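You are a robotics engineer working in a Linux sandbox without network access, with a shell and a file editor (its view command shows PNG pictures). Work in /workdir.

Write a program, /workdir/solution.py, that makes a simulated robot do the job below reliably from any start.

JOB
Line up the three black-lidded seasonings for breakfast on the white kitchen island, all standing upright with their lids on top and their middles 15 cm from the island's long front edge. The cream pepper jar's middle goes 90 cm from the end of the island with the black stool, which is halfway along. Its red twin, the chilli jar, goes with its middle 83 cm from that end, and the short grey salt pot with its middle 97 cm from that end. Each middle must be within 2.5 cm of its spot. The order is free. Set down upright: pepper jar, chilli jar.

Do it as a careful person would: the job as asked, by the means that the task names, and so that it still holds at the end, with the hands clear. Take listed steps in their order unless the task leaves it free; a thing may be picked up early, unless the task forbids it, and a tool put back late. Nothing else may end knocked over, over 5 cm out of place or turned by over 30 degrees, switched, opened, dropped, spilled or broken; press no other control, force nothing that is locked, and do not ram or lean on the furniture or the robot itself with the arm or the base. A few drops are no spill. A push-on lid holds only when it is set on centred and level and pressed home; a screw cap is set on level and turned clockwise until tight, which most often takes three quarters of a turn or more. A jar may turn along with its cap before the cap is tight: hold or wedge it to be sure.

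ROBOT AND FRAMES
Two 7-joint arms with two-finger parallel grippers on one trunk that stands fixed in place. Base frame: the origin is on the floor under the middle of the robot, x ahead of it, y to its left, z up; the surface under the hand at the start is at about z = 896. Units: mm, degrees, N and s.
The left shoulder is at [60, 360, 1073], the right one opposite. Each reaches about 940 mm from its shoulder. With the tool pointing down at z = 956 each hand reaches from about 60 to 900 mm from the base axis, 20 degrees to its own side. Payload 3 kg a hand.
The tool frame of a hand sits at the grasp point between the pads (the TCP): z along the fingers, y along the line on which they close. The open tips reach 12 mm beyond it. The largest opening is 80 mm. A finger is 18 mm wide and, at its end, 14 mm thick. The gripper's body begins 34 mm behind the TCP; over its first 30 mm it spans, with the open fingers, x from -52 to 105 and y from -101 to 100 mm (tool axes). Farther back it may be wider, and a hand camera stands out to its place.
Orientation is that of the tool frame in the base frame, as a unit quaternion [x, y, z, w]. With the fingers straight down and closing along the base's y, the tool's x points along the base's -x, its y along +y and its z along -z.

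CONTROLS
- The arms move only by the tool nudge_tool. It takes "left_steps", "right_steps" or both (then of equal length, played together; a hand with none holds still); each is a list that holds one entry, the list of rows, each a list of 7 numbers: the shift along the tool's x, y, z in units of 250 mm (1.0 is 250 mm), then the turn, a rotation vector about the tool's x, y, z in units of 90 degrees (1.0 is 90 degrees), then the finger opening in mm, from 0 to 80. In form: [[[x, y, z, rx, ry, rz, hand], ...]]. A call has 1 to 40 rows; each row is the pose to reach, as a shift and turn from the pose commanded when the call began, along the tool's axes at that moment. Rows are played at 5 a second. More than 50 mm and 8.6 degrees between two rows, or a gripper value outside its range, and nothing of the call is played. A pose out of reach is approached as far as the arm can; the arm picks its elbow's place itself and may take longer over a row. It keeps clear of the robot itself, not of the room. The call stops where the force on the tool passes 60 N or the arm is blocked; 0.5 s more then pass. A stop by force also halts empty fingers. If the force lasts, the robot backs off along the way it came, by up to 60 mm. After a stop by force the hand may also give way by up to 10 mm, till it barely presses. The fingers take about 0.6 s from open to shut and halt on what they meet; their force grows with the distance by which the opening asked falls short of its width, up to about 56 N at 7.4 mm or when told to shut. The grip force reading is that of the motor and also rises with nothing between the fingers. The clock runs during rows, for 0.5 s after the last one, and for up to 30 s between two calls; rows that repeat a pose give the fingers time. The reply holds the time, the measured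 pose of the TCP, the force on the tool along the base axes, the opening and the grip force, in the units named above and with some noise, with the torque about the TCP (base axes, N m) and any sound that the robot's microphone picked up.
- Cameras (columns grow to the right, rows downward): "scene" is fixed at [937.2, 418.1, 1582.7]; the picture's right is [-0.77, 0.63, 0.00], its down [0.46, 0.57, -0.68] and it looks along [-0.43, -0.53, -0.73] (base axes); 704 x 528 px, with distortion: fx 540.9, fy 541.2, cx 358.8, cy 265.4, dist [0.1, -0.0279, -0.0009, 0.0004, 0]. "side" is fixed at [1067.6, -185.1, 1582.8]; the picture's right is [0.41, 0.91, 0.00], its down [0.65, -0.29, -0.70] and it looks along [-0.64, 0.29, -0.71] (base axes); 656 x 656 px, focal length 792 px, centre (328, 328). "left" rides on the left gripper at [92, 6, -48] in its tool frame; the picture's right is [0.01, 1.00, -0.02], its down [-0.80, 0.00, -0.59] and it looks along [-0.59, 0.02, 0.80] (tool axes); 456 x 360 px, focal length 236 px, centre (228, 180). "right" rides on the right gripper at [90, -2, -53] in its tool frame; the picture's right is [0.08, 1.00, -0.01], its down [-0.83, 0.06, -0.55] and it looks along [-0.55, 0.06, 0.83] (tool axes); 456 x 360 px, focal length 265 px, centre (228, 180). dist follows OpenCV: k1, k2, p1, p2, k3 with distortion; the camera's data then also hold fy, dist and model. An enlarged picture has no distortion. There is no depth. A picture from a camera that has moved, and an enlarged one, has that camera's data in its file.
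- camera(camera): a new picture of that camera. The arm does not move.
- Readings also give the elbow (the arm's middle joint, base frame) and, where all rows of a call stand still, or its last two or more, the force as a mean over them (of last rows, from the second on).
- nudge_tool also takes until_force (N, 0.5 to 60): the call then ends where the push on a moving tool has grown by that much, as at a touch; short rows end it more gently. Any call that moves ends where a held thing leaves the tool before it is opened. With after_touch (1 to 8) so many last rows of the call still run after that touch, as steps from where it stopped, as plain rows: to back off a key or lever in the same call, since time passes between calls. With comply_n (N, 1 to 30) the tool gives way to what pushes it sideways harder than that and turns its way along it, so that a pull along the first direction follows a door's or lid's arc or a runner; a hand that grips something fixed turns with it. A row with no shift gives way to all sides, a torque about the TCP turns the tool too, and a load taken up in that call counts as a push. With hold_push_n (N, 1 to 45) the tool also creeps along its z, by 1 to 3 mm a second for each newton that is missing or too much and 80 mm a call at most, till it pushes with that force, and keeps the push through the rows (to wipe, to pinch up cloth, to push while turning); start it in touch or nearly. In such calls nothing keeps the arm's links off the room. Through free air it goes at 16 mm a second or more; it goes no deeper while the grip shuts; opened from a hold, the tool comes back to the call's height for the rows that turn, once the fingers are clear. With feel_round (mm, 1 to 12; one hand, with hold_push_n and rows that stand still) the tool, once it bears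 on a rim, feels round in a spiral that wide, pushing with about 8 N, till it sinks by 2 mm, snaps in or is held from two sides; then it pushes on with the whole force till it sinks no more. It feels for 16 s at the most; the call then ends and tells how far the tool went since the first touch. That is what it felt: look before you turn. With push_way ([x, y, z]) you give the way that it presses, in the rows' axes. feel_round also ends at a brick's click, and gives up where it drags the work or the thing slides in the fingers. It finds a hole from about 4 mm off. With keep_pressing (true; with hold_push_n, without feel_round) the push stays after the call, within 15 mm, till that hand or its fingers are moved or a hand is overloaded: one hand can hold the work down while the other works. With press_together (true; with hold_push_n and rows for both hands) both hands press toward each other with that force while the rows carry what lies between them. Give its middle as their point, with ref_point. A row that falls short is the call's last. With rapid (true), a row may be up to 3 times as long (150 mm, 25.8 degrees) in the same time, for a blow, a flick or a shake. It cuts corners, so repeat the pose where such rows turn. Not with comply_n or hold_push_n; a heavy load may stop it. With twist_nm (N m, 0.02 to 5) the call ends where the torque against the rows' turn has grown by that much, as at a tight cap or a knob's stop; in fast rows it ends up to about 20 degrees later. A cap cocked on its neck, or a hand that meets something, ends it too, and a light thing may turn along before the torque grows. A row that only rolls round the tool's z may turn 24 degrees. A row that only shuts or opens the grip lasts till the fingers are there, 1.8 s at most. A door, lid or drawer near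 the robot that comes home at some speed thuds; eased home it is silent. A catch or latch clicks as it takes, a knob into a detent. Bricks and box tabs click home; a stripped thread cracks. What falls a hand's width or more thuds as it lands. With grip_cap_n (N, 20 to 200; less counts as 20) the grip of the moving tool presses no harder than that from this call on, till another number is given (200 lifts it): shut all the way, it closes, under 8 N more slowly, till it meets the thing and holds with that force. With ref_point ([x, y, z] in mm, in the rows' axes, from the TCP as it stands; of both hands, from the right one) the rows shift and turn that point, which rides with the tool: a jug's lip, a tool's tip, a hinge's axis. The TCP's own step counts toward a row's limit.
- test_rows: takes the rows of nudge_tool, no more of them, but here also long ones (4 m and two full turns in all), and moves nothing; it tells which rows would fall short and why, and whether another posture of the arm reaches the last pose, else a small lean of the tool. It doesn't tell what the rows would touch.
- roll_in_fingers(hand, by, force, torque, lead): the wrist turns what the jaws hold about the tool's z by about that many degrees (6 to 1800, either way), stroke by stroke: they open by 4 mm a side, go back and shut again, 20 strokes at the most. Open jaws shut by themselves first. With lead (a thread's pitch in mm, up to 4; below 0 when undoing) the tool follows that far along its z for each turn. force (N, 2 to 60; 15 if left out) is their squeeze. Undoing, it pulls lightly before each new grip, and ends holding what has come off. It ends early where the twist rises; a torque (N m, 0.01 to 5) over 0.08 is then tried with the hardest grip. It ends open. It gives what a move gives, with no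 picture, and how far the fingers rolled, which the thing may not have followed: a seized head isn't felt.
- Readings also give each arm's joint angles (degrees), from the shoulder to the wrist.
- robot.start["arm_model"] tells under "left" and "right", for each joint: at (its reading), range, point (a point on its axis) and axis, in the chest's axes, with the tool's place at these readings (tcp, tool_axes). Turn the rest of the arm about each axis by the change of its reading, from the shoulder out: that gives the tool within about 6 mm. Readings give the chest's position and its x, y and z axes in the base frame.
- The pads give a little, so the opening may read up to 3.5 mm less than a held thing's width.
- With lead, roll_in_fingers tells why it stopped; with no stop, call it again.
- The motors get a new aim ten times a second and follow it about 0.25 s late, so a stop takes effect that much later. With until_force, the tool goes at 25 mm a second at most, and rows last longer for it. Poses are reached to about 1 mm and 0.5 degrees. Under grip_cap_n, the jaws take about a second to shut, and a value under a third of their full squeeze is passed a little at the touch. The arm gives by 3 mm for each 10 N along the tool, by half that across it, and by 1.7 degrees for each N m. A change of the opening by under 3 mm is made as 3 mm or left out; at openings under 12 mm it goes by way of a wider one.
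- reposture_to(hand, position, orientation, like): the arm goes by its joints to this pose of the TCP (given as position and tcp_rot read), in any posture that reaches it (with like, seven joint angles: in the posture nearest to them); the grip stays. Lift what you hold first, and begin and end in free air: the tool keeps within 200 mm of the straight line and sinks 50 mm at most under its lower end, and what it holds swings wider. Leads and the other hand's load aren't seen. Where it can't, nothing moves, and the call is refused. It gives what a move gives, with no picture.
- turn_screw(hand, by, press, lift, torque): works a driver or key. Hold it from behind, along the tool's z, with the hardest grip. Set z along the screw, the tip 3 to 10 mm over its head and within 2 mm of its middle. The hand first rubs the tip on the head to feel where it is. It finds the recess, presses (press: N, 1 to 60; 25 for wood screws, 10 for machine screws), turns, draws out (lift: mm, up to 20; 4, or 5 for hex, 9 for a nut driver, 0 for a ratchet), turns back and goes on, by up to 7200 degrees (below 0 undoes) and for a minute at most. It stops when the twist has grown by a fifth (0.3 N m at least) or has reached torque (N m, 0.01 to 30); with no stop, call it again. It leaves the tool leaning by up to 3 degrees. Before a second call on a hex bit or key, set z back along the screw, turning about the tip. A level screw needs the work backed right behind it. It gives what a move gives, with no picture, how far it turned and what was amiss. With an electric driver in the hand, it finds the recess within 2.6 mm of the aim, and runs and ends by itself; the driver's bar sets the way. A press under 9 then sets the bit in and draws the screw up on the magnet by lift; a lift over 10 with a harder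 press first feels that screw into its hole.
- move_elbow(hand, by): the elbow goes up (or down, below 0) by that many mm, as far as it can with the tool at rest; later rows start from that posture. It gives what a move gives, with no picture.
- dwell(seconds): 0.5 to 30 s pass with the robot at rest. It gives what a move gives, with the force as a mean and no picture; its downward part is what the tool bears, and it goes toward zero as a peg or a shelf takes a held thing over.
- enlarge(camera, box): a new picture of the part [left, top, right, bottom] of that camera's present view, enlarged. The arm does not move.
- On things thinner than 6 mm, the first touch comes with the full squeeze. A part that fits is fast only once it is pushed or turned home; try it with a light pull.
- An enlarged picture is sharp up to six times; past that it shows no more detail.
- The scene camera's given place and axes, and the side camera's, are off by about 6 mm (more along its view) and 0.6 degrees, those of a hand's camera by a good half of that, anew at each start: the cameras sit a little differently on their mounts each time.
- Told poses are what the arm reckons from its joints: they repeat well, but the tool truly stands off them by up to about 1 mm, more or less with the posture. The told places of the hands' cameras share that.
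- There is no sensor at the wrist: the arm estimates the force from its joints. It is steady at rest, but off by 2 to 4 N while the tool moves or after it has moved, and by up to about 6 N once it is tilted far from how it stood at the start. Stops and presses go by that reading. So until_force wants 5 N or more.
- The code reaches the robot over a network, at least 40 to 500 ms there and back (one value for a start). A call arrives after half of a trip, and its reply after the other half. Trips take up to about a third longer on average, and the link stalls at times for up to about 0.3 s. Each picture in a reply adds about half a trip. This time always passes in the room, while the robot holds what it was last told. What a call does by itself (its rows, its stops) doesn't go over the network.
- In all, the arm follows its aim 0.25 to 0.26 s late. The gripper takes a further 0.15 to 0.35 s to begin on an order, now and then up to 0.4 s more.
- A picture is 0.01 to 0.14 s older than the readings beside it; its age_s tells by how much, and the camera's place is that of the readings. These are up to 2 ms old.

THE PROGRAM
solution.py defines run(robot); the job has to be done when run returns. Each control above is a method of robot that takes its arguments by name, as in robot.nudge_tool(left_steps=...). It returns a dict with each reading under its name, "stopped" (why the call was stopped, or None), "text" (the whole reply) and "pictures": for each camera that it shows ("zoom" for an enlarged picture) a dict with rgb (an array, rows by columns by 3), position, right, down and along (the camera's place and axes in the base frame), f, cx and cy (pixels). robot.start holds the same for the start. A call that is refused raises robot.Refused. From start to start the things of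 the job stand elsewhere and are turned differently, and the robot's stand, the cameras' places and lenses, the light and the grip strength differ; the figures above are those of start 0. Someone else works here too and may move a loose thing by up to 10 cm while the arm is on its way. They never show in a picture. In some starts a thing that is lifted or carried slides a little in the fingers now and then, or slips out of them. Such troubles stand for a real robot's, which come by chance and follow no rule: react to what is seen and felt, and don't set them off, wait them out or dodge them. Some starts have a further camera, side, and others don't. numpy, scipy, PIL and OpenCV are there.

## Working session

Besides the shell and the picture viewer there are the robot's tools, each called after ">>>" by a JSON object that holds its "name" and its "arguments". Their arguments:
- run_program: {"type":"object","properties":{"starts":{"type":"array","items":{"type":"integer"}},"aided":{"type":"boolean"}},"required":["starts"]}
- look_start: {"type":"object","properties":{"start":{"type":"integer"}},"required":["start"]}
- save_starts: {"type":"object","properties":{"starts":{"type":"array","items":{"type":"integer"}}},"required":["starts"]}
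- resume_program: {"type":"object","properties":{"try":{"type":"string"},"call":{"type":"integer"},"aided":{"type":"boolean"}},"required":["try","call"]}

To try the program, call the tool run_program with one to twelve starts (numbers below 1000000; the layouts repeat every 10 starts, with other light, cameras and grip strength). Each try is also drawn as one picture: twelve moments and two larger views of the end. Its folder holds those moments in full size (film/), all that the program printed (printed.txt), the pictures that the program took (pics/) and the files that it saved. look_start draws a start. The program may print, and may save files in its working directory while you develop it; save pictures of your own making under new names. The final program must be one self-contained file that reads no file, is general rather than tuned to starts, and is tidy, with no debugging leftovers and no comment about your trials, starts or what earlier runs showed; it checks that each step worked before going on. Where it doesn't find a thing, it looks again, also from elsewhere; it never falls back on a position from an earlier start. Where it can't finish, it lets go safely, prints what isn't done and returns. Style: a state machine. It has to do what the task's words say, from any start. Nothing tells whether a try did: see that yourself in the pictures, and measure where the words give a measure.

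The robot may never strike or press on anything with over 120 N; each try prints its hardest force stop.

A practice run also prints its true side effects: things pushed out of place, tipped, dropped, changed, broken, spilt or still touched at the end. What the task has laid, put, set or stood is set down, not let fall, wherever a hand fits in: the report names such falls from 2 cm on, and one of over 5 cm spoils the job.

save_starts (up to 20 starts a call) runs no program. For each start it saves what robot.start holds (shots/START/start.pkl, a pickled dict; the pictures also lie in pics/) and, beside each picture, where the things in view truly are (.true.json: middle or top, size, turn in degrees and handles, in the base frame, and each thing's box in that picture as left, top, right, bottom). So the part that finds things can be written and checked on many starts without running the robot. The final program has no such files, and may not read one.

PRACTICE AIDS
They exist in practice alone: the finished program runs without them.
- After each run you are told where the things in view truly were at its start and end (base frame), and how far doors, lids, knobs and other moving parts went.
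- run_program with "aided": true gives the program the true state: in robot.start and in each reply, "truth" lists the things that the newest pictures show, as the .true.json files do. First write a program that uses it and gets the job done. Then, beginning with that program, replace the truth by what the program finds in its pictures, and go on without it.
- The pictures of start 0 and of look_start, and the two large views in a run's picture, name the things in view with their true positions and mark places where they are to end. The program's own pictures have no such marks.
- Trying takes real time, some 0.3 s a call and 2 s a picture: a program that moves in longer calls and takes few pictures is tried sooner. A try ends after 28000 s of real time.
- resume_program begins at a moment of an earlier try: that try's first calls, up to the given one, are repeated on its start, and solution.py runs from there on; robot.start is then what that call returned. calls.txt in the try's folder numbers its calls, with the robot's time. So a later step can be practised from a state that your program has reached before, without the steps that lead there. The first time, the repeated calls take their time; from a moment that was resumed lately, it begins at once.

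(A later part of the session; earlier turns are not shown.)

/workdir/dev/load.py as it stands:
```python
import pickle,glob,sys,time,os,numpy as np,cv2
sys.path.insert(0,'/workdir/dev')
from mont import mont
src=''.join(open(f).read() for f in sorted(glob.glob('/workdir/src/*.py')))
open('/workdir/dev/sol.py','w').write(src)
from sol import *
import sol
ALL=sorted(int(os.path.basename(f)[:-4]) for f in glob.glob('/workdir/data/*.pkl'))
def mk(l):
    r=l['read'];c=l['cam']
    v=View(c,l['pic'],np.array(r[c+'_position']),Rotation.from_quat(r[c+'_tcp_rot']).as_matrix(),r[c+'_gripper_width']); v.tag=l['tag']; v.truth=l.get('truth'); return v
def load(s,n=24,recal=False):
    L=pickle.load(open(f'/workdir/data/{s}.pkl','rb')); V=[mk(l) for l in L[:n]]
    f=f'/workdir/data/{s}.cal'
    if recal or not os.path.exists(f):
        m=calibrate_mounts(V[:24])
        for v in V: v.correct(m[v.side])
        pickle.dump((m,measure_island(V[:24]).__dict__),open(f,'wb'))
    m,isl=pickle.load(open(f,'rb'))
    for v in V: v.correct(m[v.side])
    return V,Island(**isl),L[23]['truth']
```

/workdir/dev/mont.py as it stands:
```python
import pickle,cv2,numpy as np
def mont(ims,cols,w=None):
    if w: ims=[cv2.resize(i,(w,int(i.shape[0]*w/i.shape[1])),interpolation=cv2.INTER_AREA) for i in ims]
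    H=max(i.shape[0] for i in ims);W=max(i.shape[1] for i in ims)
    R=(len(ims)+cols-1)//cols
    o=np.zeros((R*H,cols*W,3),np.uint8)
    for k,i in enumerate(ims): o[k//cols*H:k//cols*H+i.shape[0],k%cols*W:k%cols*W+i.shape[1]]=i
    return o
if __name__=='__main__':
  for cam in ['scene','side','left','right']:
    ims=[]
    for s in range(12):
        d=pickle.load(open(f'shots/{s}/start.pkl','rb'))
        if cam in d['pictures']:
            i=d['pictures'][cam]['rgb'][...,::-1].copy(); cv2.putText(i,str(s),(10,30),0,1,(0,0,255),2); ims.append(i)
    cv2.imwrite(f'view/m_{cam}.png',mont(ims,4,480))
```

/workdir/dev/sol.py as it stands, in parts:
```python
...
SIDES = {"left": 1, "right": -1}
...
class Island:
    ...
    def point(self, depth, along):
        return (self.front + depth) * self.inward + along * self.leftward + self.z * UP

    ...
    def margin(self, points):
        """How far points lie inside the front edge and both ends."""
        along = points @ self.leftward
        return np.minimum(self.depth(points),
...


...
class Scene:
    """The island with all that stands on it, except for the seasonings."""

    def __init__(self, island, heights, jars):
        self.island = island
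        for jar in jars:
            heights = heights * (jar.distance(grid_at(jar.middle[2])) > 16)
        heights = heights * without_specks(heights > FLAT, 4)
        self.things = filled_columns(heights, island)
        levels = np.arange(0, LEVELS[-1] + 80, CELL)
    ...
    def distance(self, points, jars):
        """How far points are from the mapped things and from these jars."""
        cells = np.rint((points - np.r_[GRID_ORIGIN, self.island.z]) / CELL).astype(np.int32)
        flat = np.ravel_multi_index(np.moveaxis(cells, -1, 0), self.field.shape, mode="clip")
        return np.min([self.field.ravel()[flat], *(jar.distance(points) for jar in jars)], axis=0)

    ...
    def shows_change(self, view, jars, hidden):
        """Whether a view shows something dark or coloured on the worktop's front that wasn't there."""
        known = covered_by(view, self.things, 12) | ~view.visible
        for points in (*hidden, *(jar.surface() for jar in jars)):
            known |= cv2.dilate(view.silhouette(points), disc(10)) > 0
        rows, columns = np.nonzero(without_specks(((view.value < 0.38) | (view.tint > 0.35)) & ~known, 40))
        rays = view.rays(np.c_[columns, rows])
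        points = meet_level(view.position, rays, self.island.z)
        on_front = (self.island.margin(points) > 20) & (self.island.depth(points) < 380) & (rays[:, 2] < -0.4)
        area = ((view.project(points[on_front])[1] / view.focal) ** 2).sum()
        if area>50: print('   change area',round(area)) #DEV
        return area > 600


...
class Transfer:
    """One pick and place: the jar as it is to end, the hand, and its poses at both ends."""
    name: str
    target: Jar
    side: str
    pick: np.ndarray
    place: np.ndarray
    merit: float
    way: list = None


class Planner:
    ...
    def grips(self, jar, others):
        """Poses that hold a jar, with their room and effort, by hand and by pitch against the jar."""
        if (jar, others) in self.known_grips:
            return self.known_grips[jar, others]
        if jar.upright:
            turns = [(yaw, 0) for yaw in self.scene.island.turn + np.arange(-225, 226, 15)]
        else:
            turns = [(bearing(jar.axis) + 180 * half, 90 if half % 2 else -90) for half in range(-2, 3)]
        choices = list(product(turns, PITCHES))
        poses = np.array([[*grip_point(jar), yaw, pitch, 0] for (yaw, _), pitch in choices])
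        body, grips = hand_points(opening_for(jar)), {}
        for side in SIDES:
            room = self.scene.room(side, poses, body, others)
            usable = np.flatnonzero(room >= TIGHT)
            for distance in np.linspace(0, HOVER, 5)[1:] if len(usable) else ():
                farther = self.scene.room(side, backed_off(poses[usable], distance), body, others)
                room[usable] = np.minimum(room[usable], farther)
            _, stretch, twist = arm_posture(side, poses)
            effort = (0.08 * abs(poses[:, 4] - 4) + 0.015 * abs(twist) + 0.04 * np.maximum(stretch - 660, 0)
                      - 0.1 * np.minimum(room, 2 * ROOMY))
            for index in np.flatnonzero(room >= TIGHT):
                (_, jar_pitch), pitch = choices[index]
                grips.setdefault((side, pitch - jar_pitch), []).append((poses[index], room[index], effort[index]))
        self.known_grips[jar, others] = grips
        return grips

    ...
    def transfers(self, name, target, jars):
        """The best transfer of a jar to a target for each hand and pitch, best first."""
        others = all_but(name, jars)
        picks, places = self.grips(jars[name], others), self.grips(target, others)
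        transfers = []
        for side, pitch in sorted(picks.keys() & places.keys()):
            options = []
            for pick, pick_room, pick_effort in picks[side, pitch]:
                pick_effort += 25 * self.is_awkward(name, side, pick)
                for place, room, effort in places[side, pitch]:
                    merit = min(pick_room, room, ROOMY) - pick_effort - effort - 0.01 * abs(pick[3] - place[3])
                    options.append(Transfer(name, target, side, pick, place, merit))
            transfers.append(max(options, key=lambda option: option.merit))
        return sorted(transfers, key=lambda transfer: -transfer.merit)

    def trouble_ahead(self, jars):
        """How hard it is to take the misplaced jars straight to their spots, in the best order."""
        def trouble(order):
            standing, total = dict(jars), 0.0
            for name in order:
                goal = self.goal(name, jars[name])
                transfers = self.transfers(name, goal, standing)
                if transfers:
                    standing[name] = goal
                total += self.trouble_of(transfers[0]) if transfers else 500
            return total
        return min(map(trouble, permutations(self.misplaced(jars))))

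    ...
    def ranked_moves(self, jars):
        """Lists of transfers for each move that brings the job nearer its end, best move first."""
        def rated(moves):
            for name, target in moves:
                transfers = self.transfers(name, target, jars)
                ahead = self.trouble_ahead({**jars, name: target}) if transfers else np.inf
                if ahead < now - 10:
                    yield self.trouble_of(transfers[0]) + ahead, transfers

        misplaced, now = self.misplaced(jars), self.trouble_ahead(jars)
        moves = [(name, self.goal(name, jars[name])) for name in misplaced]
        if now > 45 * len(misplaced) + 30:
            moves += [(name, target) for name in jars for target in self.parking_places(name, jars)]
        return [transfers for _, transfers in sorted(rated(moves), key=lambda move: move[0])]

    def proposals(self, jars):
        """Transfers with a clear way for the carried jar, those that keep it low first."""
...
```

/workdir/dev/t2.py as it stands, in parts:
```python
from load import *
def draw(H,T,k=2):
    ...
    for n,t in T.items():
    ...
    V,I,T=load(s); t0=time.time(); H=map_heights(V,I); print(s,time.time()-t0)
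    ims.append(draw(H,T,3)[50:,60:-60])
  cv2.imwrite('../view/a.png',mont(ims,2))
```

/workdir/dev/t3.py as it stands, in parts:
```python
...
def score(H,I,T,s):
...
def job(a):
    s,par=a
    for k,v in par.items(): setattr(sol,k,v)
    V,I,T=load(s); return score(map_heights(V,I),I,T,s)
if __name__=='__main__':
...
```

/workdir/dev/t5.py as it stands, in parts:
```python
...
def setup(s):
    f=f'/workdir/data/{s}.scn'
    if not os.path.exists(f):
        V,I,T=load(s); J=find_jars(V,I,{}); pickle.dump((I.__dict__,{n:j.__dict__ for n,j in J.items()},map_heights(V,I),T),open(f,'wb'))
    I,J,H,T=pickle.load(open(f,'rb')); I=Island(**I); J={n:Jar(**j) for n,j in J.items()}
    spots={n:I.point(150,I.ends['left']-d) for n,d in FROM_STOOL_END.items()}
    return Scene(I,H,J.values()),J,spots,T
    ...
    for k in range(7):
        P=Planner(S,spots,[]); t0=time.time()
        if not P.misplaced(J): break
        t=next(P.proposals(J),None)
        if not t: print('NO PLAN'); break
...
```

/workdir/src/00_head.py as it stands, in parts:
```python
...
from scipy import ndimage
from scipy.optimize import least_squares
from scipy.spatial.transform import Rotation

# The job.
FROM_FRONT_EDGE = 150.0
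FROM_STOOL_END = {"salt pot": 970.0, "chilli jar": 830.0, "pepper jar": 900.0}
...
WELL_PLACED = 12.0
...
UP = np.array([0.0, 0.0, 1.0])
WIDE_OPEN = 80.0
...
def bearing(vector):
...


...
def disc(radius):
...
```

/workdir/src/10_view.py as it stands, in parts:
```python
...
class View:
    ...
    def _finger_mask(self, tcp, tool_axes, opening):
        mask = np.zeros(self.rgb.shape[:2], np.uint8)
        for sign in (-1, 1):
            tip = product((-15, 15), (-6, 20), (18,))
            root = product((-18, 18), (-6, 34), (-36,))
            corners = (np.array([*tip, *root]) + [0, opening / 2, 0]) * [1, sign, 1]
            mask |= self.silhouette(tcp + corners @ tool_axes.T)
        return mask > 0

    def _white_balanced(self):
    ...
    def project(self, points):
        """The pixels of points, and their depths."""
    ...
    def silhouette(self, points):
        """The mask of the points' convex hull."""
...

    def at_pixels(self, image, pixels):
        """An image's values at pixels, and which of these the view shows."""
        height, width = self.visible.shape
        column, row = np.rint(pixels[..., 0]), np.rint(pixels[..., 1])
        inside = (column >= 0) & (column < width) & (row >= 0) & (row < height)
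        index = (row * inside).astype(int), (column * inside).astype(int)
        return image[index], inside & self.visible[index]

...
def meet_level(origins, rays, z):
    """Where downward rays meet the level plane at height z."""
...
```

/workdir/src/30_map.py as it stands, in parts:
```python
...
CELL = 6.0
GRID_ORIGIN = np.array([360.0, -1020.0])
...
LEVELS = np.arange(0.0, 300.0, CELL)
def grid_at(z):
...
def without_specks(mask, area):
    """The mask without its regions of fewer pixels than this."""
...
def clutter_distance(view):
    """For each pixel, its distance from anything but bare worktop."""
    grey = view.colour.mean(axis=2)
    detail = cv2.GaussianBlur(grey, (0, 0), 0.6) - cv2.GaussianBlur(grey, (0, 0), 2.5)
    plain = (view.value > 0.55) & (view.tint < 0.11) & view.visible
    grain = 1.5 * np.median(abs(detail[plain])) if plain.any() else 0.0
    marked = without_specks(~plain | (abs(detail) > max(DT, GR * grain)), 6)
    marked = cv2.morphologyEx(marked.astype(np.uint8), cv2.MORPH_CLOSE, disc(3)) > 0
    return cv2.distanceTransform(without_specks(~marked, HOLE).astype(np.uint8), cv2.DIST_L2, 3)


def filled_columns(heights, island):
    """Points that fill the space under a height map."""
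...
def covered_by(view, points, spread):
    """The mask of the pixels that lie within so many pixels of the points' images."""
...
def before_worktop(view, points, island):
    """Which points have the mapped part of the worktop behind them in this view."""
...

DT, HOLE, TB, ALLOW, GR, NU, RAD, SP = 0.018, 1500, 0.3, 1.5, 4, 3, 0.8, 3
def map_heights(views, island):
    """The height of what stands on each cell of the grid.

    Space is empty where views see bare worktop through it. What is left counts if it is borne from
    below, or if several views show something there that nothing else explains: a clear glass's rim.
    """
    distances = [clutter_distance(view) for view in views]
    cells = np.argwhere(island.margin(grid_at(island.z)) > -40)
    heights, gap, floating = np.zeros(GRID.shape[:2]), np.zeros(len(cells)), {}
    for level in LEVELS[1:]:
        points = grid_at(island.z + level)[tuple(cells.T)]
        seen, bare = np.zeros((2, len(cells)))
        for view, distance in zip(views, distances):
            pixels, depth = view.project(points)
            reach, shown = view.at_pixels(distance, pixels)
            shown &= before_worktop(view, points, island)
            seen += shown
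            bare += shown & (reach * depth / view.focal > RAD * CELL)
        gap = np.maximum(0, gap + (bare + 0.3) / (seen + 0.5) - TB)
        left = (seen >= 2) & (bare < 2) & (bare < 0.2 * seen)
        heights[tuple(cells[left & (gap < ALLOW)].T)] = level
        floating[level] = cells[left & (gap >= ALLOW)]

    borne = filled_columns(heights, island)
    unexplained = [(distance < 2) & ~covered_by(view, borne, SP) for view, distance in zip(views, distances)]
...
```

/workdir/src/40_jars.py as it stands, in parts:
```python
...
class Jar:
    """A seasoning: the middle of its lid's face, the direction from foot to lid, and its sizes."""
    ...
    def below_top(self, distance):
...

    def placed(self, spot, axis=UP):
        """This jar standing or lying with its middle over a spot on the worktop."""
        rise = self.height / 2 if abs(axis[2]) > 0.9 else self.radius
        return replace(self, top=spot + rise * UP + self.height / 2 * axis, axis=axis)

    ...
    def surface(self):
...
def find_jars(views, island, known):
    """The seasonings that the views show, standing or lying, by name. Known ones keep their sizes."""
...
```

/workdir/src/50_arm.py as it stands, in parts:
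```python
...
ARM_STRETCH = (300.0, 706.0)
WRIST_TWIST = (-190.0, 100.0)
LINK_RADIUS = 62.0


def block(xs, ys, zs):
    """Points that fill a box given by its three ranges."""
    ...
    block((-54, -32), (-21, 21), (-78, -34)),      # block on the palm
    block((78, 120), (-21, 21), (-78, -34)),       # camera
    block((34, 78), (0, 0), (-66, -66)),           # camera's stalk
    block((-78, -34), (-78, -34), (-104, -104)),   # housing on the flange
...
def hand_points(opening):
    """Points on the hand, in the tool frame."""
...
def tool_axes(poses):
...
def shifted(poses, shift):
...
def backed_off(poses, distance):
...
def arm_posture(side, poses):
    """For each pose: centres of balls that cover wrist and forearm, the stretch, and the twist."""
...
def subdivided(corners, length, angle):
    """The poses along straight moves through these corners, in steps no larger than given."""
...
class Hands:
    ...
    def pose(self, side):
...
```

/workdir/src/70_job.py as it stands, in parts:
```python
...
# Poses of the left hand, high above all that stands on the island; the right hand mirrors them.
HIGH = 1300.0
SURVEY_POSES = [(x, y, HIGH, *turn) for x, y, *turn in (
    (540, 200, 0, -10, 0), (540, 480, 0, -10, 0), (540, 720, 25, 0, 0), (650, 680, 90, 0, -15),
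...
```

View /workdir/view/a.png

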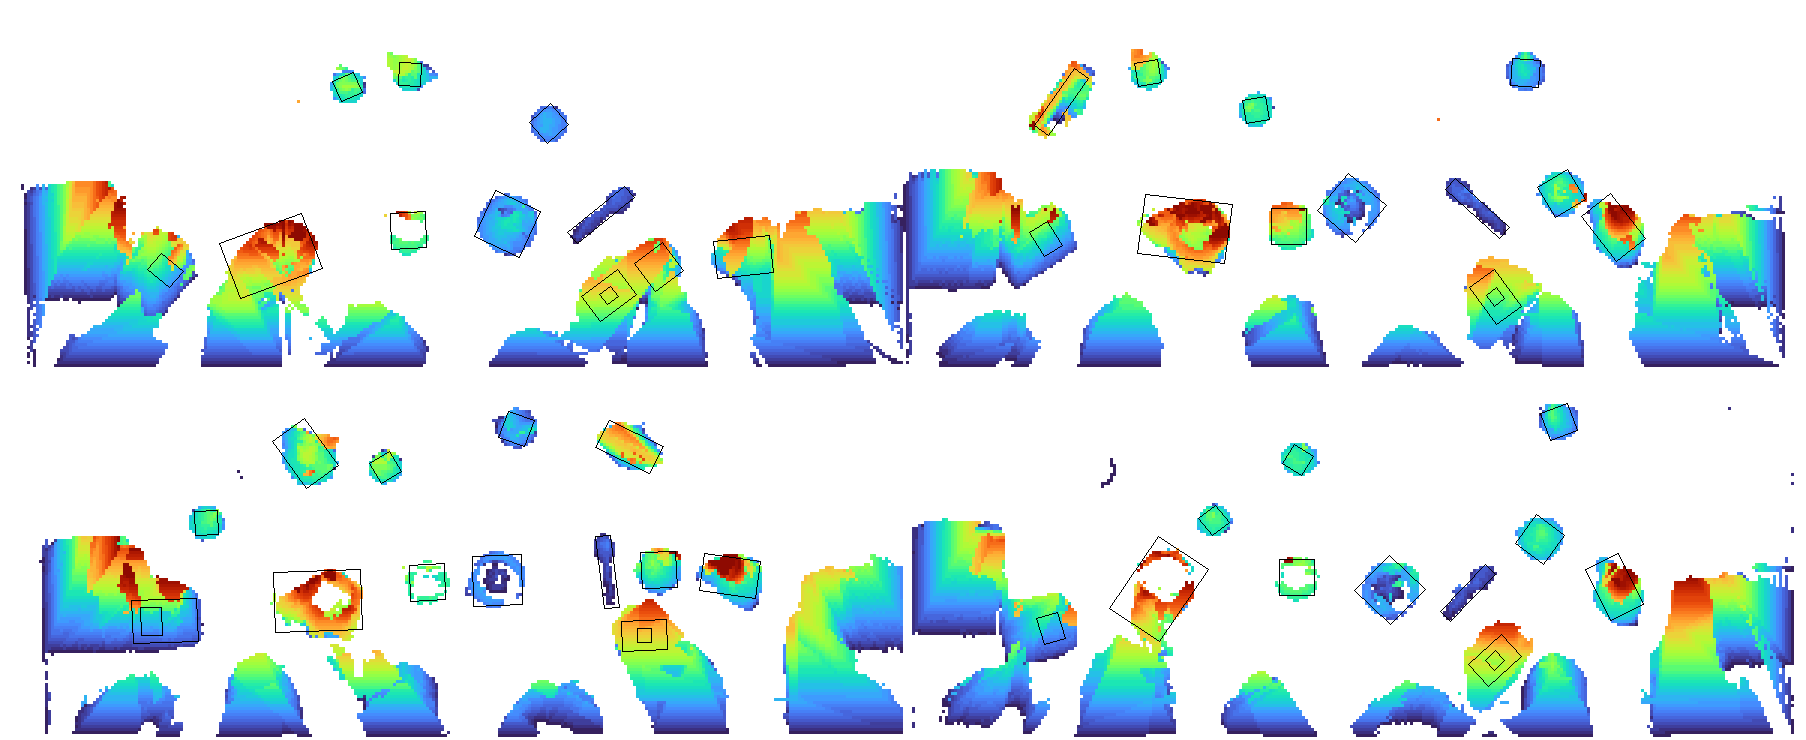

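```bash
cd /workdir/dev && cat > t7.py <<'E'
from load import *
P=[]
for s in range(20):
    d=pickle.load(open(f'../shots/{s}/start.pkl','rb'))
    for c in SIDES:
        R=Rotation.from_quat(d[c+'_tcp_rot']).as_matrix(); P.append(np.r_[(np.array(d['pictures'][c]['position'])-d[c+'_position'])@R, np.array(d['pictures'][c]['along'])@R])
P=np.array(P); print(P.min(0).round(2),P.max(0).round(2))
print(d['arm_model']['left'])
E
python3 t7.py; grep -n -B3 "pepper jar or something" ../runs/008_start23/out.txt | cut -c1-150; ls ../runs/008_start23/film; sed -n 50,58p ../runs/008_start23/calls.txt | cut -c1-200; python3 - <<'E'
import cv2,glob,numpy as np
f=sorted(glob.glob('/workdir/runs/008_start23/film/*')); g=sorted(glob.glob('/workdir/runs/007_start20/film/*'))
cv2.imwrite('/workdir/view/a.png',np.hstack([cv2.imread(f[2])[:480,150:],cv2.imread(g[3])[:480,250:],cv2.imread(g[7])[:480,300:]]))
E
```

```text
[ 8.290e+01 -5.300e+00 -5.372e+01 -6.300e-01 -7.000e-02  7.700e-01] [ 9.51e+01  5.52e+00 -4.69e+01 -4.90e-01  7.00e-02  8.70e-01]
{'at': [11.48, -10.37, 6.51, 121.83, 1.13, 68.35, 17.47], 'range': [[-164.0, 164.0], [-99.0, 99.0], [-164.0, 164.0], [6.0, 174.0], [-164.0, 164.0], [-33.0, 179.0], [-209.0, 119.0]], 'point': [[60.0, 360.0, 0.0], [60.0, 360.0, 0.0], [4.2, 371.3, 310.8], [81.4, 346.1, 325.6], [450.6, 228.4, 261.4], [450.6, 228.4, 261.4], [534.8, 202.1, 154.6]], 'axis': [[0.0, 0.0, -1.0], [0.199, 0.98, 0.0], [0.1764, -0.0358, -0.9837], [0.3069, 0.9515, 0.0204], [-0.8876, 0.2785, 0.3669], [0.3001, 0.9539, 0.002], [-0.0026, -0.0012, 1.0]], 'slides': [False, False, False, False, False, False, False], 'tcp': [535.1, 202.3, 54.6], 'tool_axes': [[-1.0, -0.0002, -0.0026], [-0.0002, 1.0, 0.0012], [0.0026, 0.0012, -1.0]]}
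81-   confirm share 1.00 black 1.00 [ 0.8 -1.   0. ]
82-   confirm share 0.97 black 1.00 [0.2 1.4 0. ]
83-   confirm share 0.85 black 1.00 [-3.6 12.5  0. ]
84:The pepper jar or something near it is not as last seen.
--
95-   confirm share 0.85 black 1.00 [-0.   0.6  0. ]
96-   confirm share 0.91 black 1.00 [-1.5 -1.   0. ]
97-   confirm share 0.00 black 0.67 [0. 0. 0.]
98:The pepper jar or something near it is not as last seen.
--
109-   confirm share 1.00 black 1.00 [ 1.1 -2.1  0. ]
110-   confirm share 0.82 black 1.00 [0.9 1.3 0. ]
111-   confirm share 0.85 black 1.00 [-4.2 13.3  0. ]
112:The pepper jar or something near it is not as last seen.
00_0s.png
01_16s.png
02_38s.png
03_71s.png
04_91s.png
05_124s.png
06_151s.png
07_205s.png
08_248s.png
09_299s.png
10_378s.png
11_439s.png
50 77.6 s camera
51 79.3 s nudge_tool
52 80.9 s nudge_tool
53 81.0 s camera
54 81.1 s camera
55 83.2 s nudge_tool
56 85.0 s nudge_tool
57 87.2 s nudge_tool
58 90.6 s nudge_tool
```

View /workdir/view/a.png

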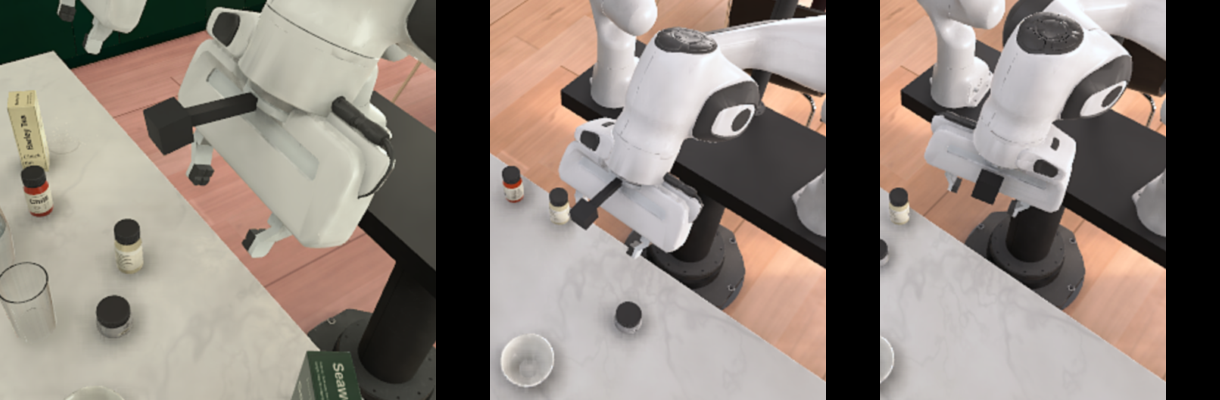

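```bash
cd /workdir && cp -r src dev/src_v1 && python3 - <<'E'
import re
def sub(f,a,b,n=1):
    s=open(f).read(); assert a in s,(f,a); open(f,'w').write(s.replace(a,b))
sub('src/00_head.py','from scipy.optimize import least_squares\n','from scipy.optimize import least_squares\nfrom scipy.sparse import coo_matrix\nfrom scipy.sparse.csgraph import dijkstra\nfrom scipy.spatial import cKDTree\n')
sub('src/50_arm.py','block((78, 120), (-21, 21), (-78, -34)),       # camera','block((70, 114), (-21, 21), (-78, -35)),       # camera')
sub('src/50_arm.py','block((34, 78), (0, 0), (-66, -66)), ','block((34, 56), (0, 0), (-70, -70)), ')
f='src/30_map.py'
sub(f,'def map_heights(views, island):\n    """The height of what stands on each cell of the grid.','def map_heights(views, island, jars):\n    """The height of what stands on each cell of the grid, leaving out these jars.')
sub(f,'''    distances = [clutter_distance(view) for view in views]
''','''    hulls = [jar.surface() for jar in jars]
    distances = [np.where(view.hidden_by(hulls, 5), np.nan, clutter_distance(view)) for view in views]
''')
sub(f,'shown &= before_worktop(view, points, island)\n','shown &= before_worktop(view, points, island) & ~np.isnan(reach)\n')
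sub('src/10_view.py','''    def at_pixels(self''','''    def hidden_by(self, hulls, spread):
        """The mask of the pixels within so many pixels of these convex hulls."""
        mask = np.zeros(self.rgb.shape[:2], np.uint8)
        for points in hulls:
            mask |= self.silhouette(points)
        return cv2.dilate(mask, disc(spread)) > 0

    def at_pixels(self''')
sub('src/10_view.py','''        mask = np.zeros(self.rgb.shape[:2], np.uint8)
        for sign in (-1, 1):
            tip = product((-15, 15), (-6, 20), (18,))
            root = product((-18, 18), (-6, 34), (-36,))
            corners = (np.array([*tip, *root]) + [0, opening / 2, 0]) * [1, sign, 1]
            mask |= self.silhouette(tcp + corners @ tool_axes.T)
        return mask > 0
''','''        tip = product((-15, 15), (-6, 20), (18,))
        root = product((-18, 18), (-6, 34), (-36,))
        finger = np.array([*tip, *root]) + [0, opening / 2, 0]
        return self.hidden_by([tcp + (finger * [1, sign, 1]) @ tool_axes.T for sign in (-1, 1)], 0)
''')
E
cat > src/60_plan.py <<'E'
# ---------------------------------------------------------------------------------- free space

TIGHT, ROOMY = 5.0, 28.0
FLAT = 12.0


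class Scene:
    """The island with all that stands on it, except for the seasonings."""

    def __init__(self, island, heights, jars):
        self.island = island
        for jar in jars:
            heights = heights * (jar.distance(grid_at(jar.middle[2])) > 14)
        heights = heights * without_specks(heights > FLAT, 4)
        self.things = filled_columns(heights, island)
        levels = np.arange(0, LEVELS[-1] + 80, CELL)
        empty = (levels > heights[..., None]) | (heights[..., None] == 0)
        self.field = ndimage.distance_transform_edt(empty, sampling=CELL).astype(np.float32)
        self.heights = heights #DEV

    def distance(self, points, jars):
        """How far points are from the mapped things and from these jars."""
        cells = np.rint((points - np.r_[GRID_ORIGIN, self.island.z]) / CELL).astype(np.int32)
        flat = np.ravel_multi_index(np.moveaxis(cells, -1, 0), self.field.shape, mode="clip")
        return np.min([self.field.ravel()[flat], *(jar.distance(points) for jar in jars)], axis=0)

    def shows_change(self, view, hulls):
        """Whether a view shows something dark or coloured on the worktop's front that wasn't there."""
        known = covered_by(view, self.things, 12) | view.hidden_by(hulls, 10) | ~view.visible
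        rows, columns = np.nonzero(without_specks(((view.value < 0.38) | (view.tint > 0.35)) & ~known, 40))
        rays = view.rays(np.c_[columns, rows])
        points = meet_level(view.position, rays, self.island.z)
        on_front = (self.island.margin(points) > 20) & (self.island.depth(points) < 380) & (rays[:, 2] < -0.4)
        area = ((view.project(points[on_front])[1] / view.focal) ** 2).sum()
        if area>50: print('   change area',round(area)) #DEV
        return area > 600


@dataclass
class Space:
    """The room that one arm has among the mapped things and some jars; `body` rides on its tool."""
    scene: Scene
    side: str
    body: np.ndarray
    jars: tuple

    def room(self, poses):
        """For each pose, the free space round the arm and the body; below 0 if it can't be taken."""
        if len(poses) > 500:
            return np.concatenate([self.room(half) for half in np.array_split(poses, 2)])
        island = self.scene.island
        points = poses[:, None, :3] + self.body @ tool_axes(poses).transpose(0, 2, 1)
        balls, stretch, twist = arm_posture(self.side, poses)
        possible = ((ARM_STRETCH[0] < stretch) & (stretch < ARM_STRETCH[1])
                    & (WRIST_TWIST[0] < twist) & (twist < WRIST_TWIST[1])
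                    & (SIDES[self.side] * poses[:, 1] > -ACROSS_THE_MIDDLE))
        room = np.inf
        for part, radius in ((points, 0), (balls, LINK_RADIUS)):
            room = np.minimum(room, self.scene.distance(part, self.jars).min(axis=1) - radius)
            too_low = (part[..., 2] < island.z + radius + 6) & (island.depth(part) > -radius - 12)
            possible &= ~too_low.any(axis=1)
        return np.where(possible, room, -1.0)

    def toll(self, poses, wanted):
        """What a mm of way costs at each pose: more where it has less room than wanted."""
        room = self.room(poses)
        return 1 + 40 * np.clip(1 - room / wanted, 0, 1) ** 2 + 1000 * (room < TIGHT)

    def empty_toll(self, poses):
        return self.toll(poses, 2 * ROOMY)

    def carrying_toll(self, poses):
        """The toll for a carried jar, which is also kept well over the worktop."""
        near_edge = np.maximum(1 - self.scene.island.margin(poses[:, :3]) / 90, 0)
        return self.toll(poses, 1.3 * ROOMY) + 40 * near_edge ** 2

    def overhead_way(self, start, goal):
        """Corners of a way for the empty hand: straight if that is roomy, or else up and over."""
        def raised(pose, rise, back):
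            return shifted(pose, [-back, 0, np.clip(HIGH - pose[2], 0, rise)])

        ways = [[start, raised(start, rise, back), raised(goal, rise, back), goal]
                for rise, back in product((0, 60, 120, 200, 300), (0, 60, 150))]
        return min(ways, key=lambda way: cost_of(way, self.empty_toll))

    def level_way(self, start, goal):
        """Corners of the cheapest way for a carried jar, on a lattice of places and yaws."""
        free, step, beyond = [0, 1, 3], np.array([16, 16, 15]), np.array([150, 100, 105])
        first = np.rint((start - goal)[free] / step).astype(int)
        limits = zip(np.minimum(first, 0) - beyond // step, np.maximum(first, 0) + beyond // step + 1)
        lattice = cKDTree(list(product(*(range(*limit) for limit in limits))))
        poses = np.tile(goal, (lattice.n, 1))
        poses[:, free] += lattice.data * step

        links = lattice.query_pairs(1.8, output_type="ndarray").T
        costs = np.linalg.norm(poses[links[0]] - poses[links[1]], axis=1)
        costs *= self.carrying_toll(poses)[links].mean(axis=0)
        node, last = lattice.query([first, 0 * first])[1]
        _, onward = dijkstra(coo_matrix((costs, links), shape=(lattice.n, lattice.n)),
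                             directed=False, indices=last, return_predecessors=True)
        way = [start, poses[node]]
        while node != last:
            node = onward[node]
            way.append(poses[node])
        return straightened(way, self.carrying_toll)


def cost_of(way, toll):
    poses = np.vstack([way[0], subdivided(way, 6.0, 3.0)])
    return np.linalg.norm(np.diff(poses, axis=0), axis=1) @ toll(poses[1:])


def straightened(way, toll):
    """The way without the corners that save next to nothing."""
    kept, index = [way[0]], 0
    costs = np.cumsum([0, *(cost_of(leg, toll) for leg in zip(way, way[1:]))])
    while index < len(way) - 1:
        index = next(end for end in range(len(way) - 1, index, -1)
                     if cost_of([way[index], way[end]], toll) < costs[end] - costs[index] + 15)
        kept.append(way[index])
    return kept


# ------------------------------------------------------------------------------------ planning

GRIP_BELOW_TOP = 13.0
HOVER = 110.0
CARRY_HEIGHTS = (34.0, 48.0, 80.0, 130.0, 240.0)
PITCHES = (0, 10, 20, 30, 40, 50, -10, -20, -30, -40, -50, -70)


def grip_point(jar):
    return jar.below_top(GRIP_BELOW_TOP)


def opening_for(jar):
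    return min(WIDE_OPEN, 2 * jar.radius + 24)


def in_tool_frame(jar, pose):
    axes = tool_axes(pose)
    return replace(jar, top=(jar.top - pose[:3]) @ axes, axis=jar.axis @ axes)


def in_base_frame(jar, pose):
    axes = tool_axes(pose)
    return replace(jar, top=pose[:3] + axes @ jar.top, axis=axes @ jar.axis)


def all_but(name, jars):
    return tuple(jar for other, jar in jars.items() if other != name)


@dataclass
class Transfer:
    """One pick and place: the jar as it is to end, the hand, and its poses at both ends."""
    name: str
    target: Jar
    side: str
    pick: np.ndarray
    place: np.ndarray
    merit: float
    way: list = None

    @property
    def trouble(self):
        return 30 + max(ROOMY + 12 - self.merit, 0) ** 2 / 20


class Planner:
    """Chooses the next transfer. `awkward` lists for each hand the poses that have failed."""

    def __init__(self, scene, spots, awkward):
        self.scene, self.spots, self.awkward = scene, spots, awkward
        self.known_grips, self.goals = {}, {}

    def misplaced(self, jars):
        return [name for name, jar in jars.items()
                if not jar.upright or jar.distance_from(self.spots[name]) > WELL_PLACED]

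    def goal(self, name, jar):
        return self.goals.setdefault(name, jar.placed(self.spots[name]))

    def effort(self, side, poses):
        """How unwelcome poses are: leaning, twisted, stretched, or like one that has failed."""
        _, stretch, twist = arm_posture(side, poses)
        lean = abs(poses[:, 4] - 4)
        failures = sum(np.linalg.norm(poses - failed, axis=1) < 40 for failed in self.awkward[side])
        return (0.05 * lean + 0.002 * lean ** 2 + 0.0002 * twist ** 2
                + 0.04 * np.maximum(stretch - 660, 0) + 15 * failures)

    def grips(self, jar, others):
        """Poses that hold a jar, with their room and effort, by hand and by pitch against the jar."""
        if (jar, others) in self.known_grips:
            return self.known_grips[jar, others]
        if jar.upright:
            turns = [(yaw, 0) for yaw in self.scene.island.turn + np.arange(-225, 226, 15)]
        else:
            turns = [(bearing(jar.axis) + 180 * half, 90 if half % 2 else -90) for half in range(-2, 3)]
        choices = list(product(turns, PITCHES))
        poses = np.array([[*grip_point(jar), yaw, pitch, 0] for (yaw, _), pitch in choices])
        grips = self.known_grips[jar, others] = {}
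        for side in SIDES:
            space = Space(self.scene, side, hand_points(opening_for(jar)), others)
            room = space.room(poses)
            usable = np.flatnonzero(room >= TIGHT)
            for distance in np.linspace(0, HOVER, 5)[1:] if len(usable) else ():
                room[usable] = np.minimum(room[usable], space.room(backed_off(poses[usable], distance)))
            effort = self.effort(side, poses) - 0.1 * np.minimum(room, 2 * ROOMY)
            for index in np.flatnonzero(room >= TIGHT):
                (_, jar_pitch), pitch = choices[index]
                grip = poses[index], room[index], effort[index]
                grips.setdefault((side, pitch - jar_pitch), []).append(grip)
        return grips

    def transfers(self, name, target, jars):
        """The best transfer of a jar to a target for each hand and pitch, best first."""
        def merit(pair):
            poses, rooms, efforts = zip(*pair)
            return min(*rooms, ROOMY) - sum(efforts) - 0.0003 * (poses[0][3] - poses[1][3]) ** 2

        others = all_but(name, jars)
        picks, places = self.grips(jars[name], others), self.grips(target, others)
        transfers = []
        for side, pitch in sorted(picks.keys() & places.keys()):
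            pick, place = max(product(picks[side, pitch], places[side, pitch]), key=merit)
            transfers.append(Transfer(name, target, side, pick[0], place[0], merit((pick, place))))
        return sorted(transfers, key=lambda transfer: -transfer.merit)

    def trouble_ahead(self, jars):
        """How hard it is to take the misplaced jars straight to their spots, in the best order."""
        def trouble(order):
            standing, total = dict(jars), 0.0
            for name in order:
                goal = self.goal(name, jars[name])
                transfers = self.transfers(name, goal, standing)
                if transfers:
                    standing[name] = goal
                total += transfers[0].trouble if transfers else 1000
            return total
        return min(map(trouble, permutations(self.misplaced(jars))))

    def parking_places(self, name, jars):
        """Ways to put a jar down for a while, at free places away from the other jars' spots."""
        island, jar = self.scene.island, jars[name]
        middle = self.spots["pepper jar"] @ island.leftward
        places = np.array([island.point(depth, middle + along)
                           for depth in (70, 140, 210) for along in range(-480, 481, 60)])
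        goals = tuple(self.goal(other, jars[other]) for other in jars if other != name)
        room = self.scene.distance(places, all_but(name, jars) + goals)
        merit = np.minimum(room, 150) - 0.1 * np.linalg.norm(places - jar.middle, axis=1)
        places = [places[index] for index in np.argsort(-merit)[:6] if room[index] > 70]
        axes = [UP] if jar.upright else [UP, island.leftward, -island.leftward, -island.inward]
        return [jar.placed(place, axis) for place, axis in product(places, axes)]

    def ranked_moves(self, jars):
        """Lists of transfers for each move that brings the job nearer its end, best move first."""
        def rated(moves):
            for name, target in moves:
                transfers = self.transfers(name, target, jars)
                ahead = self.trouble_ahead({**jars, name: target}) if transfers else np.inf
                if ahead < now - 10:
                    yield transfers[0].trouble + ahead, transfers

        misplaced, now = self.misplaced(jars), self.trouble_ahead(jars)
        moves = [(name, self.goal(name, jars[name])) for name in misplaced]
        if now > 45 * len(misplaced) + 30 or not all(jar.upright for jar in jars.values()):
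            moves += [(name, target) for name in jars for target in self.parking_places(name, jars)]
        return [transfers for _, transfers in sorted(rated(moves), key=lambda move: move[0])]

    def next_transfer(self, jars):
        """A good transfer whose way keeps the carried jar as low as can be; None if there is none."""
        for lift, transfers in product(CARRY_HEIGHTS, self.ranked_moves(jars)[:5]):
            for transfer in transfers[:3]:
                if transfer.merit > transfers[0].merit - 8:
                    way = self.carrying_way(transfer, jars, lift)
                    if way:
                        return replace(transfer, way=way)
        return None

    def carrying_way(self, transfer, jars, lift):
        """Corners of a way from above the pick to above the place, where a lying jar is stood up."""
        def clear_by(height, pose):
            lowest = in_base_frame(held, pose).surface()[:, 2].min()
            return shifted(pose, (self.scene.island.z + height - lowest) * UP)

        held = in_tool_frame(jars[transfer.name], transfer.pick)
        body = np.vstack([hand_points(2 * held.lid_radius), held.surface()])
        space = Space(self.scene, transfer.side, body, all_but(transfer.name, jars))
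        arrival = np.r_[transfer.place[:4], transfer.pick[4:]]
        way = [clear_by(CARRY_HEIGHTS[0], transfer.pick),
               *space.level_way(clear_by(lift, transfer.pick), clear_by(lift, arrival)),
               *(clear_by(CARRY_HEIGHTS[0], pose) for pose in np.linspace(arrival, transfer.place, 4))]
        room = space.room(subdivided(way, 6.0, 3.0))
        print('   way',transfer.name,transfer.side,lift,len(way)-5,np.round([room[0],room.min(),room[-1]])) #DEV
        return way if room.min() >= max(TIGHT, min(10, room[0] - 3, room[-1] - 3)) else None


E
python3 - <<'E'
def sub(f,a,b,n=1):
    s=open(f).read(); assert a in s,(f,a); open(f,'w').write(s.replace(a,b))
sub('/workdir/src/50_arm.py','LINK_RADIUS = 62.0\n','ACROSS_THE_MIDDLE = 280.0\nLINK_RADIUS = 62.0\nHIGH = 1300.0\n')
sub('/workdir/src/70_job.py','HIGH = 1300.0\n','')
sub('/workdir/src/40_jars.py','    def placed(self','''    def distance_from(self, spot):
        return np.linalg.norm((self.middle - spot)[:2])

    def placed(self''')
sub('/workdir/dev/t5.py','map_heights(V,I)','map_heights(V,I,J.values())')
sub('/workdir/dev/t5.py','Planner(S,spots,[])',"Planner(S,spots,dict(left=[],right=[]))")
sub('/workdir/dev/t5.py','next(P.proposals(J),None)','P.next_transfer(J)')
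sub('/workdir/dev/t2.py','map_heights(V,I)','map_heights(V,I,find_jars(V,I,{}).values())')
sub('/workdir/dev/t3.py','V,I,T=load(s); return score(map_heights(V,I),I,T,s)',"V,I,T=load(s); J=[Jar(**j) for j in pickle.load(open(f'/workdir/data/{s}.scn','rb'))[1].values()]; return score(map_heights(V,I,J),I,T,s)")
E
cd dev; (python3 t5.py 20 21 22 23 24 > /tmp/a.txt 2>&1 &  python3 t5.py 25 26 27 28 29 > /tmp/b.txt 2>&1; wait); cat /tmp/a.txt /tmp/b.txt
```

```text
START 20 3
   way salt pot left 34.0 2 [90. 45. 46.]
      [705 195 921 -73  10] [ 717  -49  921 -118   10] 33.2 1.2s
   way chilli jar right 34.0 4 [77. 27. 71.]
      [ 631 -207  971   61   10] [713  90 971  46  10] 37.2 0.9s
   way pepper jar right 34.0 3 [66. 20. 20.]
      [606 -82 971  61  10] [715  20 971  76  10] 35.0 0.3s
START 21 3
   way chilli jar right 34.0 2 [107.  84.  92.]
      [ 676 -196  972   30   10] [706  46 972  30  10] 38.4 1.0s
   way salt pot left 34.0 9 [138.  27.  48.]
      [602 341 920 -29  10] [707 -93 920 -44  10] 35.5 0.7s
   way pepper jar right 34.0 6 [34. 19. 19.]
      [ 602 -412  971   60   10] [706 -23 971  75  10] 31.7 0.5s
START 22 3
   way salt pot left 34.0 2 [76. 46. 46.]
      [575 130 921 -58  10] [681 -17 921 -58  10] 36.8 1.0s
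   way chilli jar right 34.0 7 [47.  8. 87.]
   way chilli jar right 34.0 9 [55.  6. 84.]
   way chilli jar right 34.0 9 [60.  0. 86.]
   way pepper jar left 34.0 6 [54. 21. 21.]
      [ 652 -132  971 -103   10] [679  52 971 -88  10] 34.9 2.7s
   way chilli jar right 34.0 10 [47.  6. 23.]
   way chilli jar right 34.0 8 [55.  0. 25.]
   way chilli jar right 48.0 9 [47.  6. 23.]
   way chilli jar right 48.0 10 [55.  5. 25.]
   way chilli jar right 80.0 9 [47. 18. 23.]
      [ 763 -490  970    1   10] [677 122 970  46  10] 19.6 3.7s
START 23 3
   way pepper jar right 34.0 2 [ 64.  64. 132.]
      [ 758 -106  972   18   10] [ 665 -210  972   18   10] 38.5 6.9s
   way salt pot left 34.0 2 [40. 40. 65.]
      [826  -9 918 -26  20] [733 -35 918 -26  20] 33.2 0.9s
   way chilli jar right 34.0 4 [25. 23. 60.]
      [ 853 -305  971   33   10] [723 104 971  63  10] 21.6 0.8s
   way pepper jar right 34.0 5 [128.  20.  20.]
      [ 665 -210  972   48   10] [728  34 972  78  10] 34.4 0.4s
START 24 3
   way salt pot left 34.0 3 [76. 33. 36.]
      [618 446 922 -43  20] [714 -64 922 -73  20] 32.5 1.3s
   way chilli jar right 34.0 5 [80. 24. 89.]
      [ 770 -381  972   31   10] [711  75 972  31  10] 37.9 0.7s
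   way pepper jar right 34.0 7 [40. 19. 19.]
      [ 727 -153  972   76   10] [712   5 972  76  10] 34.3 0.3s
START 25 3
   way salt pot left 34.0 3 [154.  84.  91.]
      [574 437 920  -9   0] [740  50 920  -9   0] 38.5 1.1s
   way chilli jar left 34.0 4 [109.  32.  90.]
      [ 676 -240  971  -39   30] [726 190 971 -24  30] 32.9 0.6s
   way pepper jar right 34.0 5 [47. 20. 20.]
      [ 833 -261  971   35   20] [733 120 971  80  20] 30.8 0.5s
START 26 3
   way chilli jar left 34.0 3 [90. 88. 91.]
      [ 623 -150  971  -29   10] [707  78 971 -29  10] 38.4 1.1s
   way salt pot left 34.0 9 [32. 23. 46.]
      [772 206 920 -59  10] [708 -61 920 -44  10] 33.6 0.6s
   way pepper jar right 34.0 6 [51. 19. 19.]
      [ 760 -169  972   45   10] [708   8 972  75  10] 34.1 0.3s
START 27 3
   way salt pot left 34.0 3 [32. 32. 41.]
      [820 238 933  -6  20] [ 702 -183  933   -6   20] 29.7 1.2s
   way chilli jar right 34.0 4 [86. 24. 90.]
      [ 656 -437  987    8    0] [719 -44 987   8   0] 38.6 0.6s
   way pepper jar right 34.0 7 [89. 19. 19.]
      [ 585 -259  987   38   10] [ 711 -114  987   68   10] 34.9 0.4s
START 28 3
   way salt pot left 34.0 2 [ 47.  47. 109.]
      [785 331 928  17  10] [753 -36 928 -12  10] 35.9 1.1s
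   way chilli jar right 34.0 3 [29. 23. 90.]
      [ 836 -327  980  -12   20] [746 103 980  17  20] 28.2 0.7s
   way pepper jar right 34.0 6 [67. 19. 19.]
      [ 747 -386  981    2   20] [749  33 981  77  20] 31.9 0.5s
START 29 3
   way chilli jar right 34.0 4 [43. 30. 85.]
      [ 758 -281  978  -45   10] [669  69 978 -15  10] 35.7 1.3s
   way pepper jar right 34.0 2 [104.  26.  26.]
      [ 636 -114  979   59   10] [669   0 979  74  10] 35.2 0.4s
   way salt pot left 34.0 9 [134.  15.  15.]
      [560 409 929  29  10] [669 -70 929  44  10] 11.1 0.7s
```

```bash
cd /workdir/dev && python3 - <<'E'
def sub(f,a,b,n=1):
    s=open(f).read(); assert a in s,(f,a); open(f,'w').write(s.replace(a,b))
f='/workdir/src/30_map.py'
sub(f,'''    marked = without_specks(~plain | (abs(detail) > max(DT, GR * grain)), 6)
''','''    faint = max(DT, GR * grain)
    dark = ~plain | (detail < -faint)
    halo = cv2.dilate(dark.astype(np.uint8), disc(HALO)) > 0
    marked = without_specks(dark | (detail > faint) & ~halo, 6)
''')
sub(f,'DT, HOLE, TB, ALLOW, GR, NU, RAD, SP = 0.018, 1500, 0.3, 1.5, 4, 3, 0.8, 3','DT, HOLE, TB, ALLOW, GR, NU, RAD, SP, HALO, STRONG = 0.018, 1500, 0.3, 1.5, 4, 3, 0.8, 3, 0, 0.08')
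sub(f,'halo = cv2.dilate(dark.astype','halo = cv2.dilate((detail < -STRONG).astype')
E
python3 t3.py "[dict(HALO=0),dict(HALO=0,DT=0.013,GR=3.5),dict(HALO=8,DT=0.013,GR=3.5),dict(HALO=8,DT=0.013,GR=3.5,STRONG=0.12),dict(HALO=8,DT=0.010,GR=3,STRONG=0.08)]"
```

```text
{'HALO': 0} phantom [0, 21, 6, 34, 0, 5, 4, 1, 23, 0]
     {'book': [4], 'bowl': [19, 46, 46], 'box': [3, 4], 'cup': [4, 4, 5], 'glass': [16, 17, 21], 'jug': [10, 13, 19], 'mug': [4, 5, 5], 'pouch': [4, 9]}
{'HALO': 0, 'DT': 0.013, 'GR': 3.5} phantom [4, 23, 9, 29, 0, 17, 10, 10, 39, 0]
     {'book': [4], 'bowl': [13, 14, 21], 'box': [3, 4], 'cup': [4, 4, 5], 'glass': [8, 11, 17], 'jug': [5, 9, 13], 'mug': [4, 5, 5], 'pouch': [4, 5]}
{'HALO': 8, 'DT': 0.013, 'GR': 3.5} phantom [2, 19, 6, 16, 0, 4, 1, 2, 9, 0]
     {'book': [4], 'bowl': [16, 16, 24], 'box': [3, 5], 'cup': [4, 5, 8], 'glass': [13, 13, 19], 'jug': [13, 15, 18], 'mug': [4, 5, 5], 'pouch': [4, 5]}
{'HALO': 8, 'DT': 0.013, 'GR': 3.5, 'STRONG': 0.12} phantom [3, 22, 7, 19, 0, 4, 1, 2, 12, 0]
     {'book': [4], 'bowl': [14, 14, 24], 'box': [3, 5], 'cup': [4, 5, 8], 'glass': [11, 12, 14], 'jug': [11, 13, 27], 'mug': [4, 5, 5], 'pouch': [4, 5]}
{'HALO': 8, 'DT': 0.01, 'GR': 3, 'STRONG': 0.08} phantom [10, 25, 8, 17, 0, 7, 2, 13, 25, 10]
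     {'book': [4], 'bowl': [9, 11, 15], 'box': [3, 5], 'cup': [4, 5, 8], 'glass': [10, 11, 12], 'jug': [9, 10, 13], 'mug': [4, 5, 5], 'pouch': [4, 5]}
```

```bash
cd /workdir/dev && sed -i 's/= 0.018, 1500, 0.3, 1.5, 4, 3, 0.8, 3, 0, 0.08/= 0.011, 1500, 0.3, 1.5, 3, 3, 0.8, 3, 8, 0.08/' ../src/30_map.py && sed -i 's/draw(H,T,3)\[50:,60:-60\]/draw(H,T,4)[100:460,220:-220]/' t2.py && python3 t2.py 21 22 23 28 29 27 >/dev/null; rm ../data/*.scn; (python3 t5.py 20 21 22 23 24 > /tmp/a.txt 2>&1 &  python3 t5.py 25 26 27 28 29 > /tmp/b.txt 2>&1; wait); cat /tmp/a.txt /tmp/b.txt | grep -E "START|way"
```

```text
START 20 3
   way salt pot left 34.0 2 [76. 36. 46.]
   way chilli jar right 34.0 4 [63. 27. 65.]
   way pepper jar right 34.0 3 [25. 20. 20.]
START 21 3
   way chilli jar right 34.0 2 [110.  74.  80.]
   way salt pot left 34.0 9 [138.  27.  48.]
   way pepper jar right 34.0 6 [34. 19. 19.]
START 22 3
   way salt pot left 34.0 2 [76. 46. 46.]
   way chilli jar right 34.0 9 [48.  7. 85.]
   way chilli jar right 34.0 9 [57.  6. 84.]
   way chilli jar right 34.0 8 [62.  6. 82.]
   way pepper jar left 34.0 6 [48. 21. 21.]
   way chilli jar right 34.0 10 [48.  6. 23.]
   way chilli jar right 34.0 11 [57.  6. 25.]
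   way chilli jar right 48.0 10 [48.  6. 23.]
   way chilli jar right 48.0 11 [57. 12. 25.]
START 23 3
   way salt pot right 34.0 6 [26. 21. 21.]
   way chilli jar right 34.0 5 [25. 23. 66.]
   way pepper jar right 34.0 6 [25. 20. 20.]
START 24 3
   way salt pot left 34.0 3 [82. 35. 36.]
   way chilli jar right 34.0 4 [77. 27. 89.]
   way pepper jar right 34.0 7 [40. 19. 19.]
START 25 3
   way salt pot left 34.0 3 [155.  84.  97.]
   way chilli jar left 34.0 4 [109.  32.  90.]
   way pepper jar right 34.0 5 [47. 20. 20.]
START 26 3
   way salt pot left 34.0 3 [54. 37. 46.]
   way chilli jar left 34.0 5 [72. 29. 90.]
   way pepper jar right 34.0 5 [51. 19. 19.]
START 27 3
   way salt pot left 34.0 3 [32. 30. 41.]
   way chilli jar right 34.0 4 [86. 18. 79.]
   way pepper jar right 34.0 5 [89. 18. 19.]
START 28 3
   way salt pot left 34.0 2 [60. 59. 96.]
   way chilli jar right 34.0 4 [31. 26. 90.]
   way pepper jar right 34.0 4 [64. 19. 19.]
START 29 3
   way chilli jar right 34.0 4 [43. 30. 85.]
   way pepper jar right 34.0 2 [105.  26.  26.]
   way salt pot left 34.0 9 [22. 15. 15.]
```

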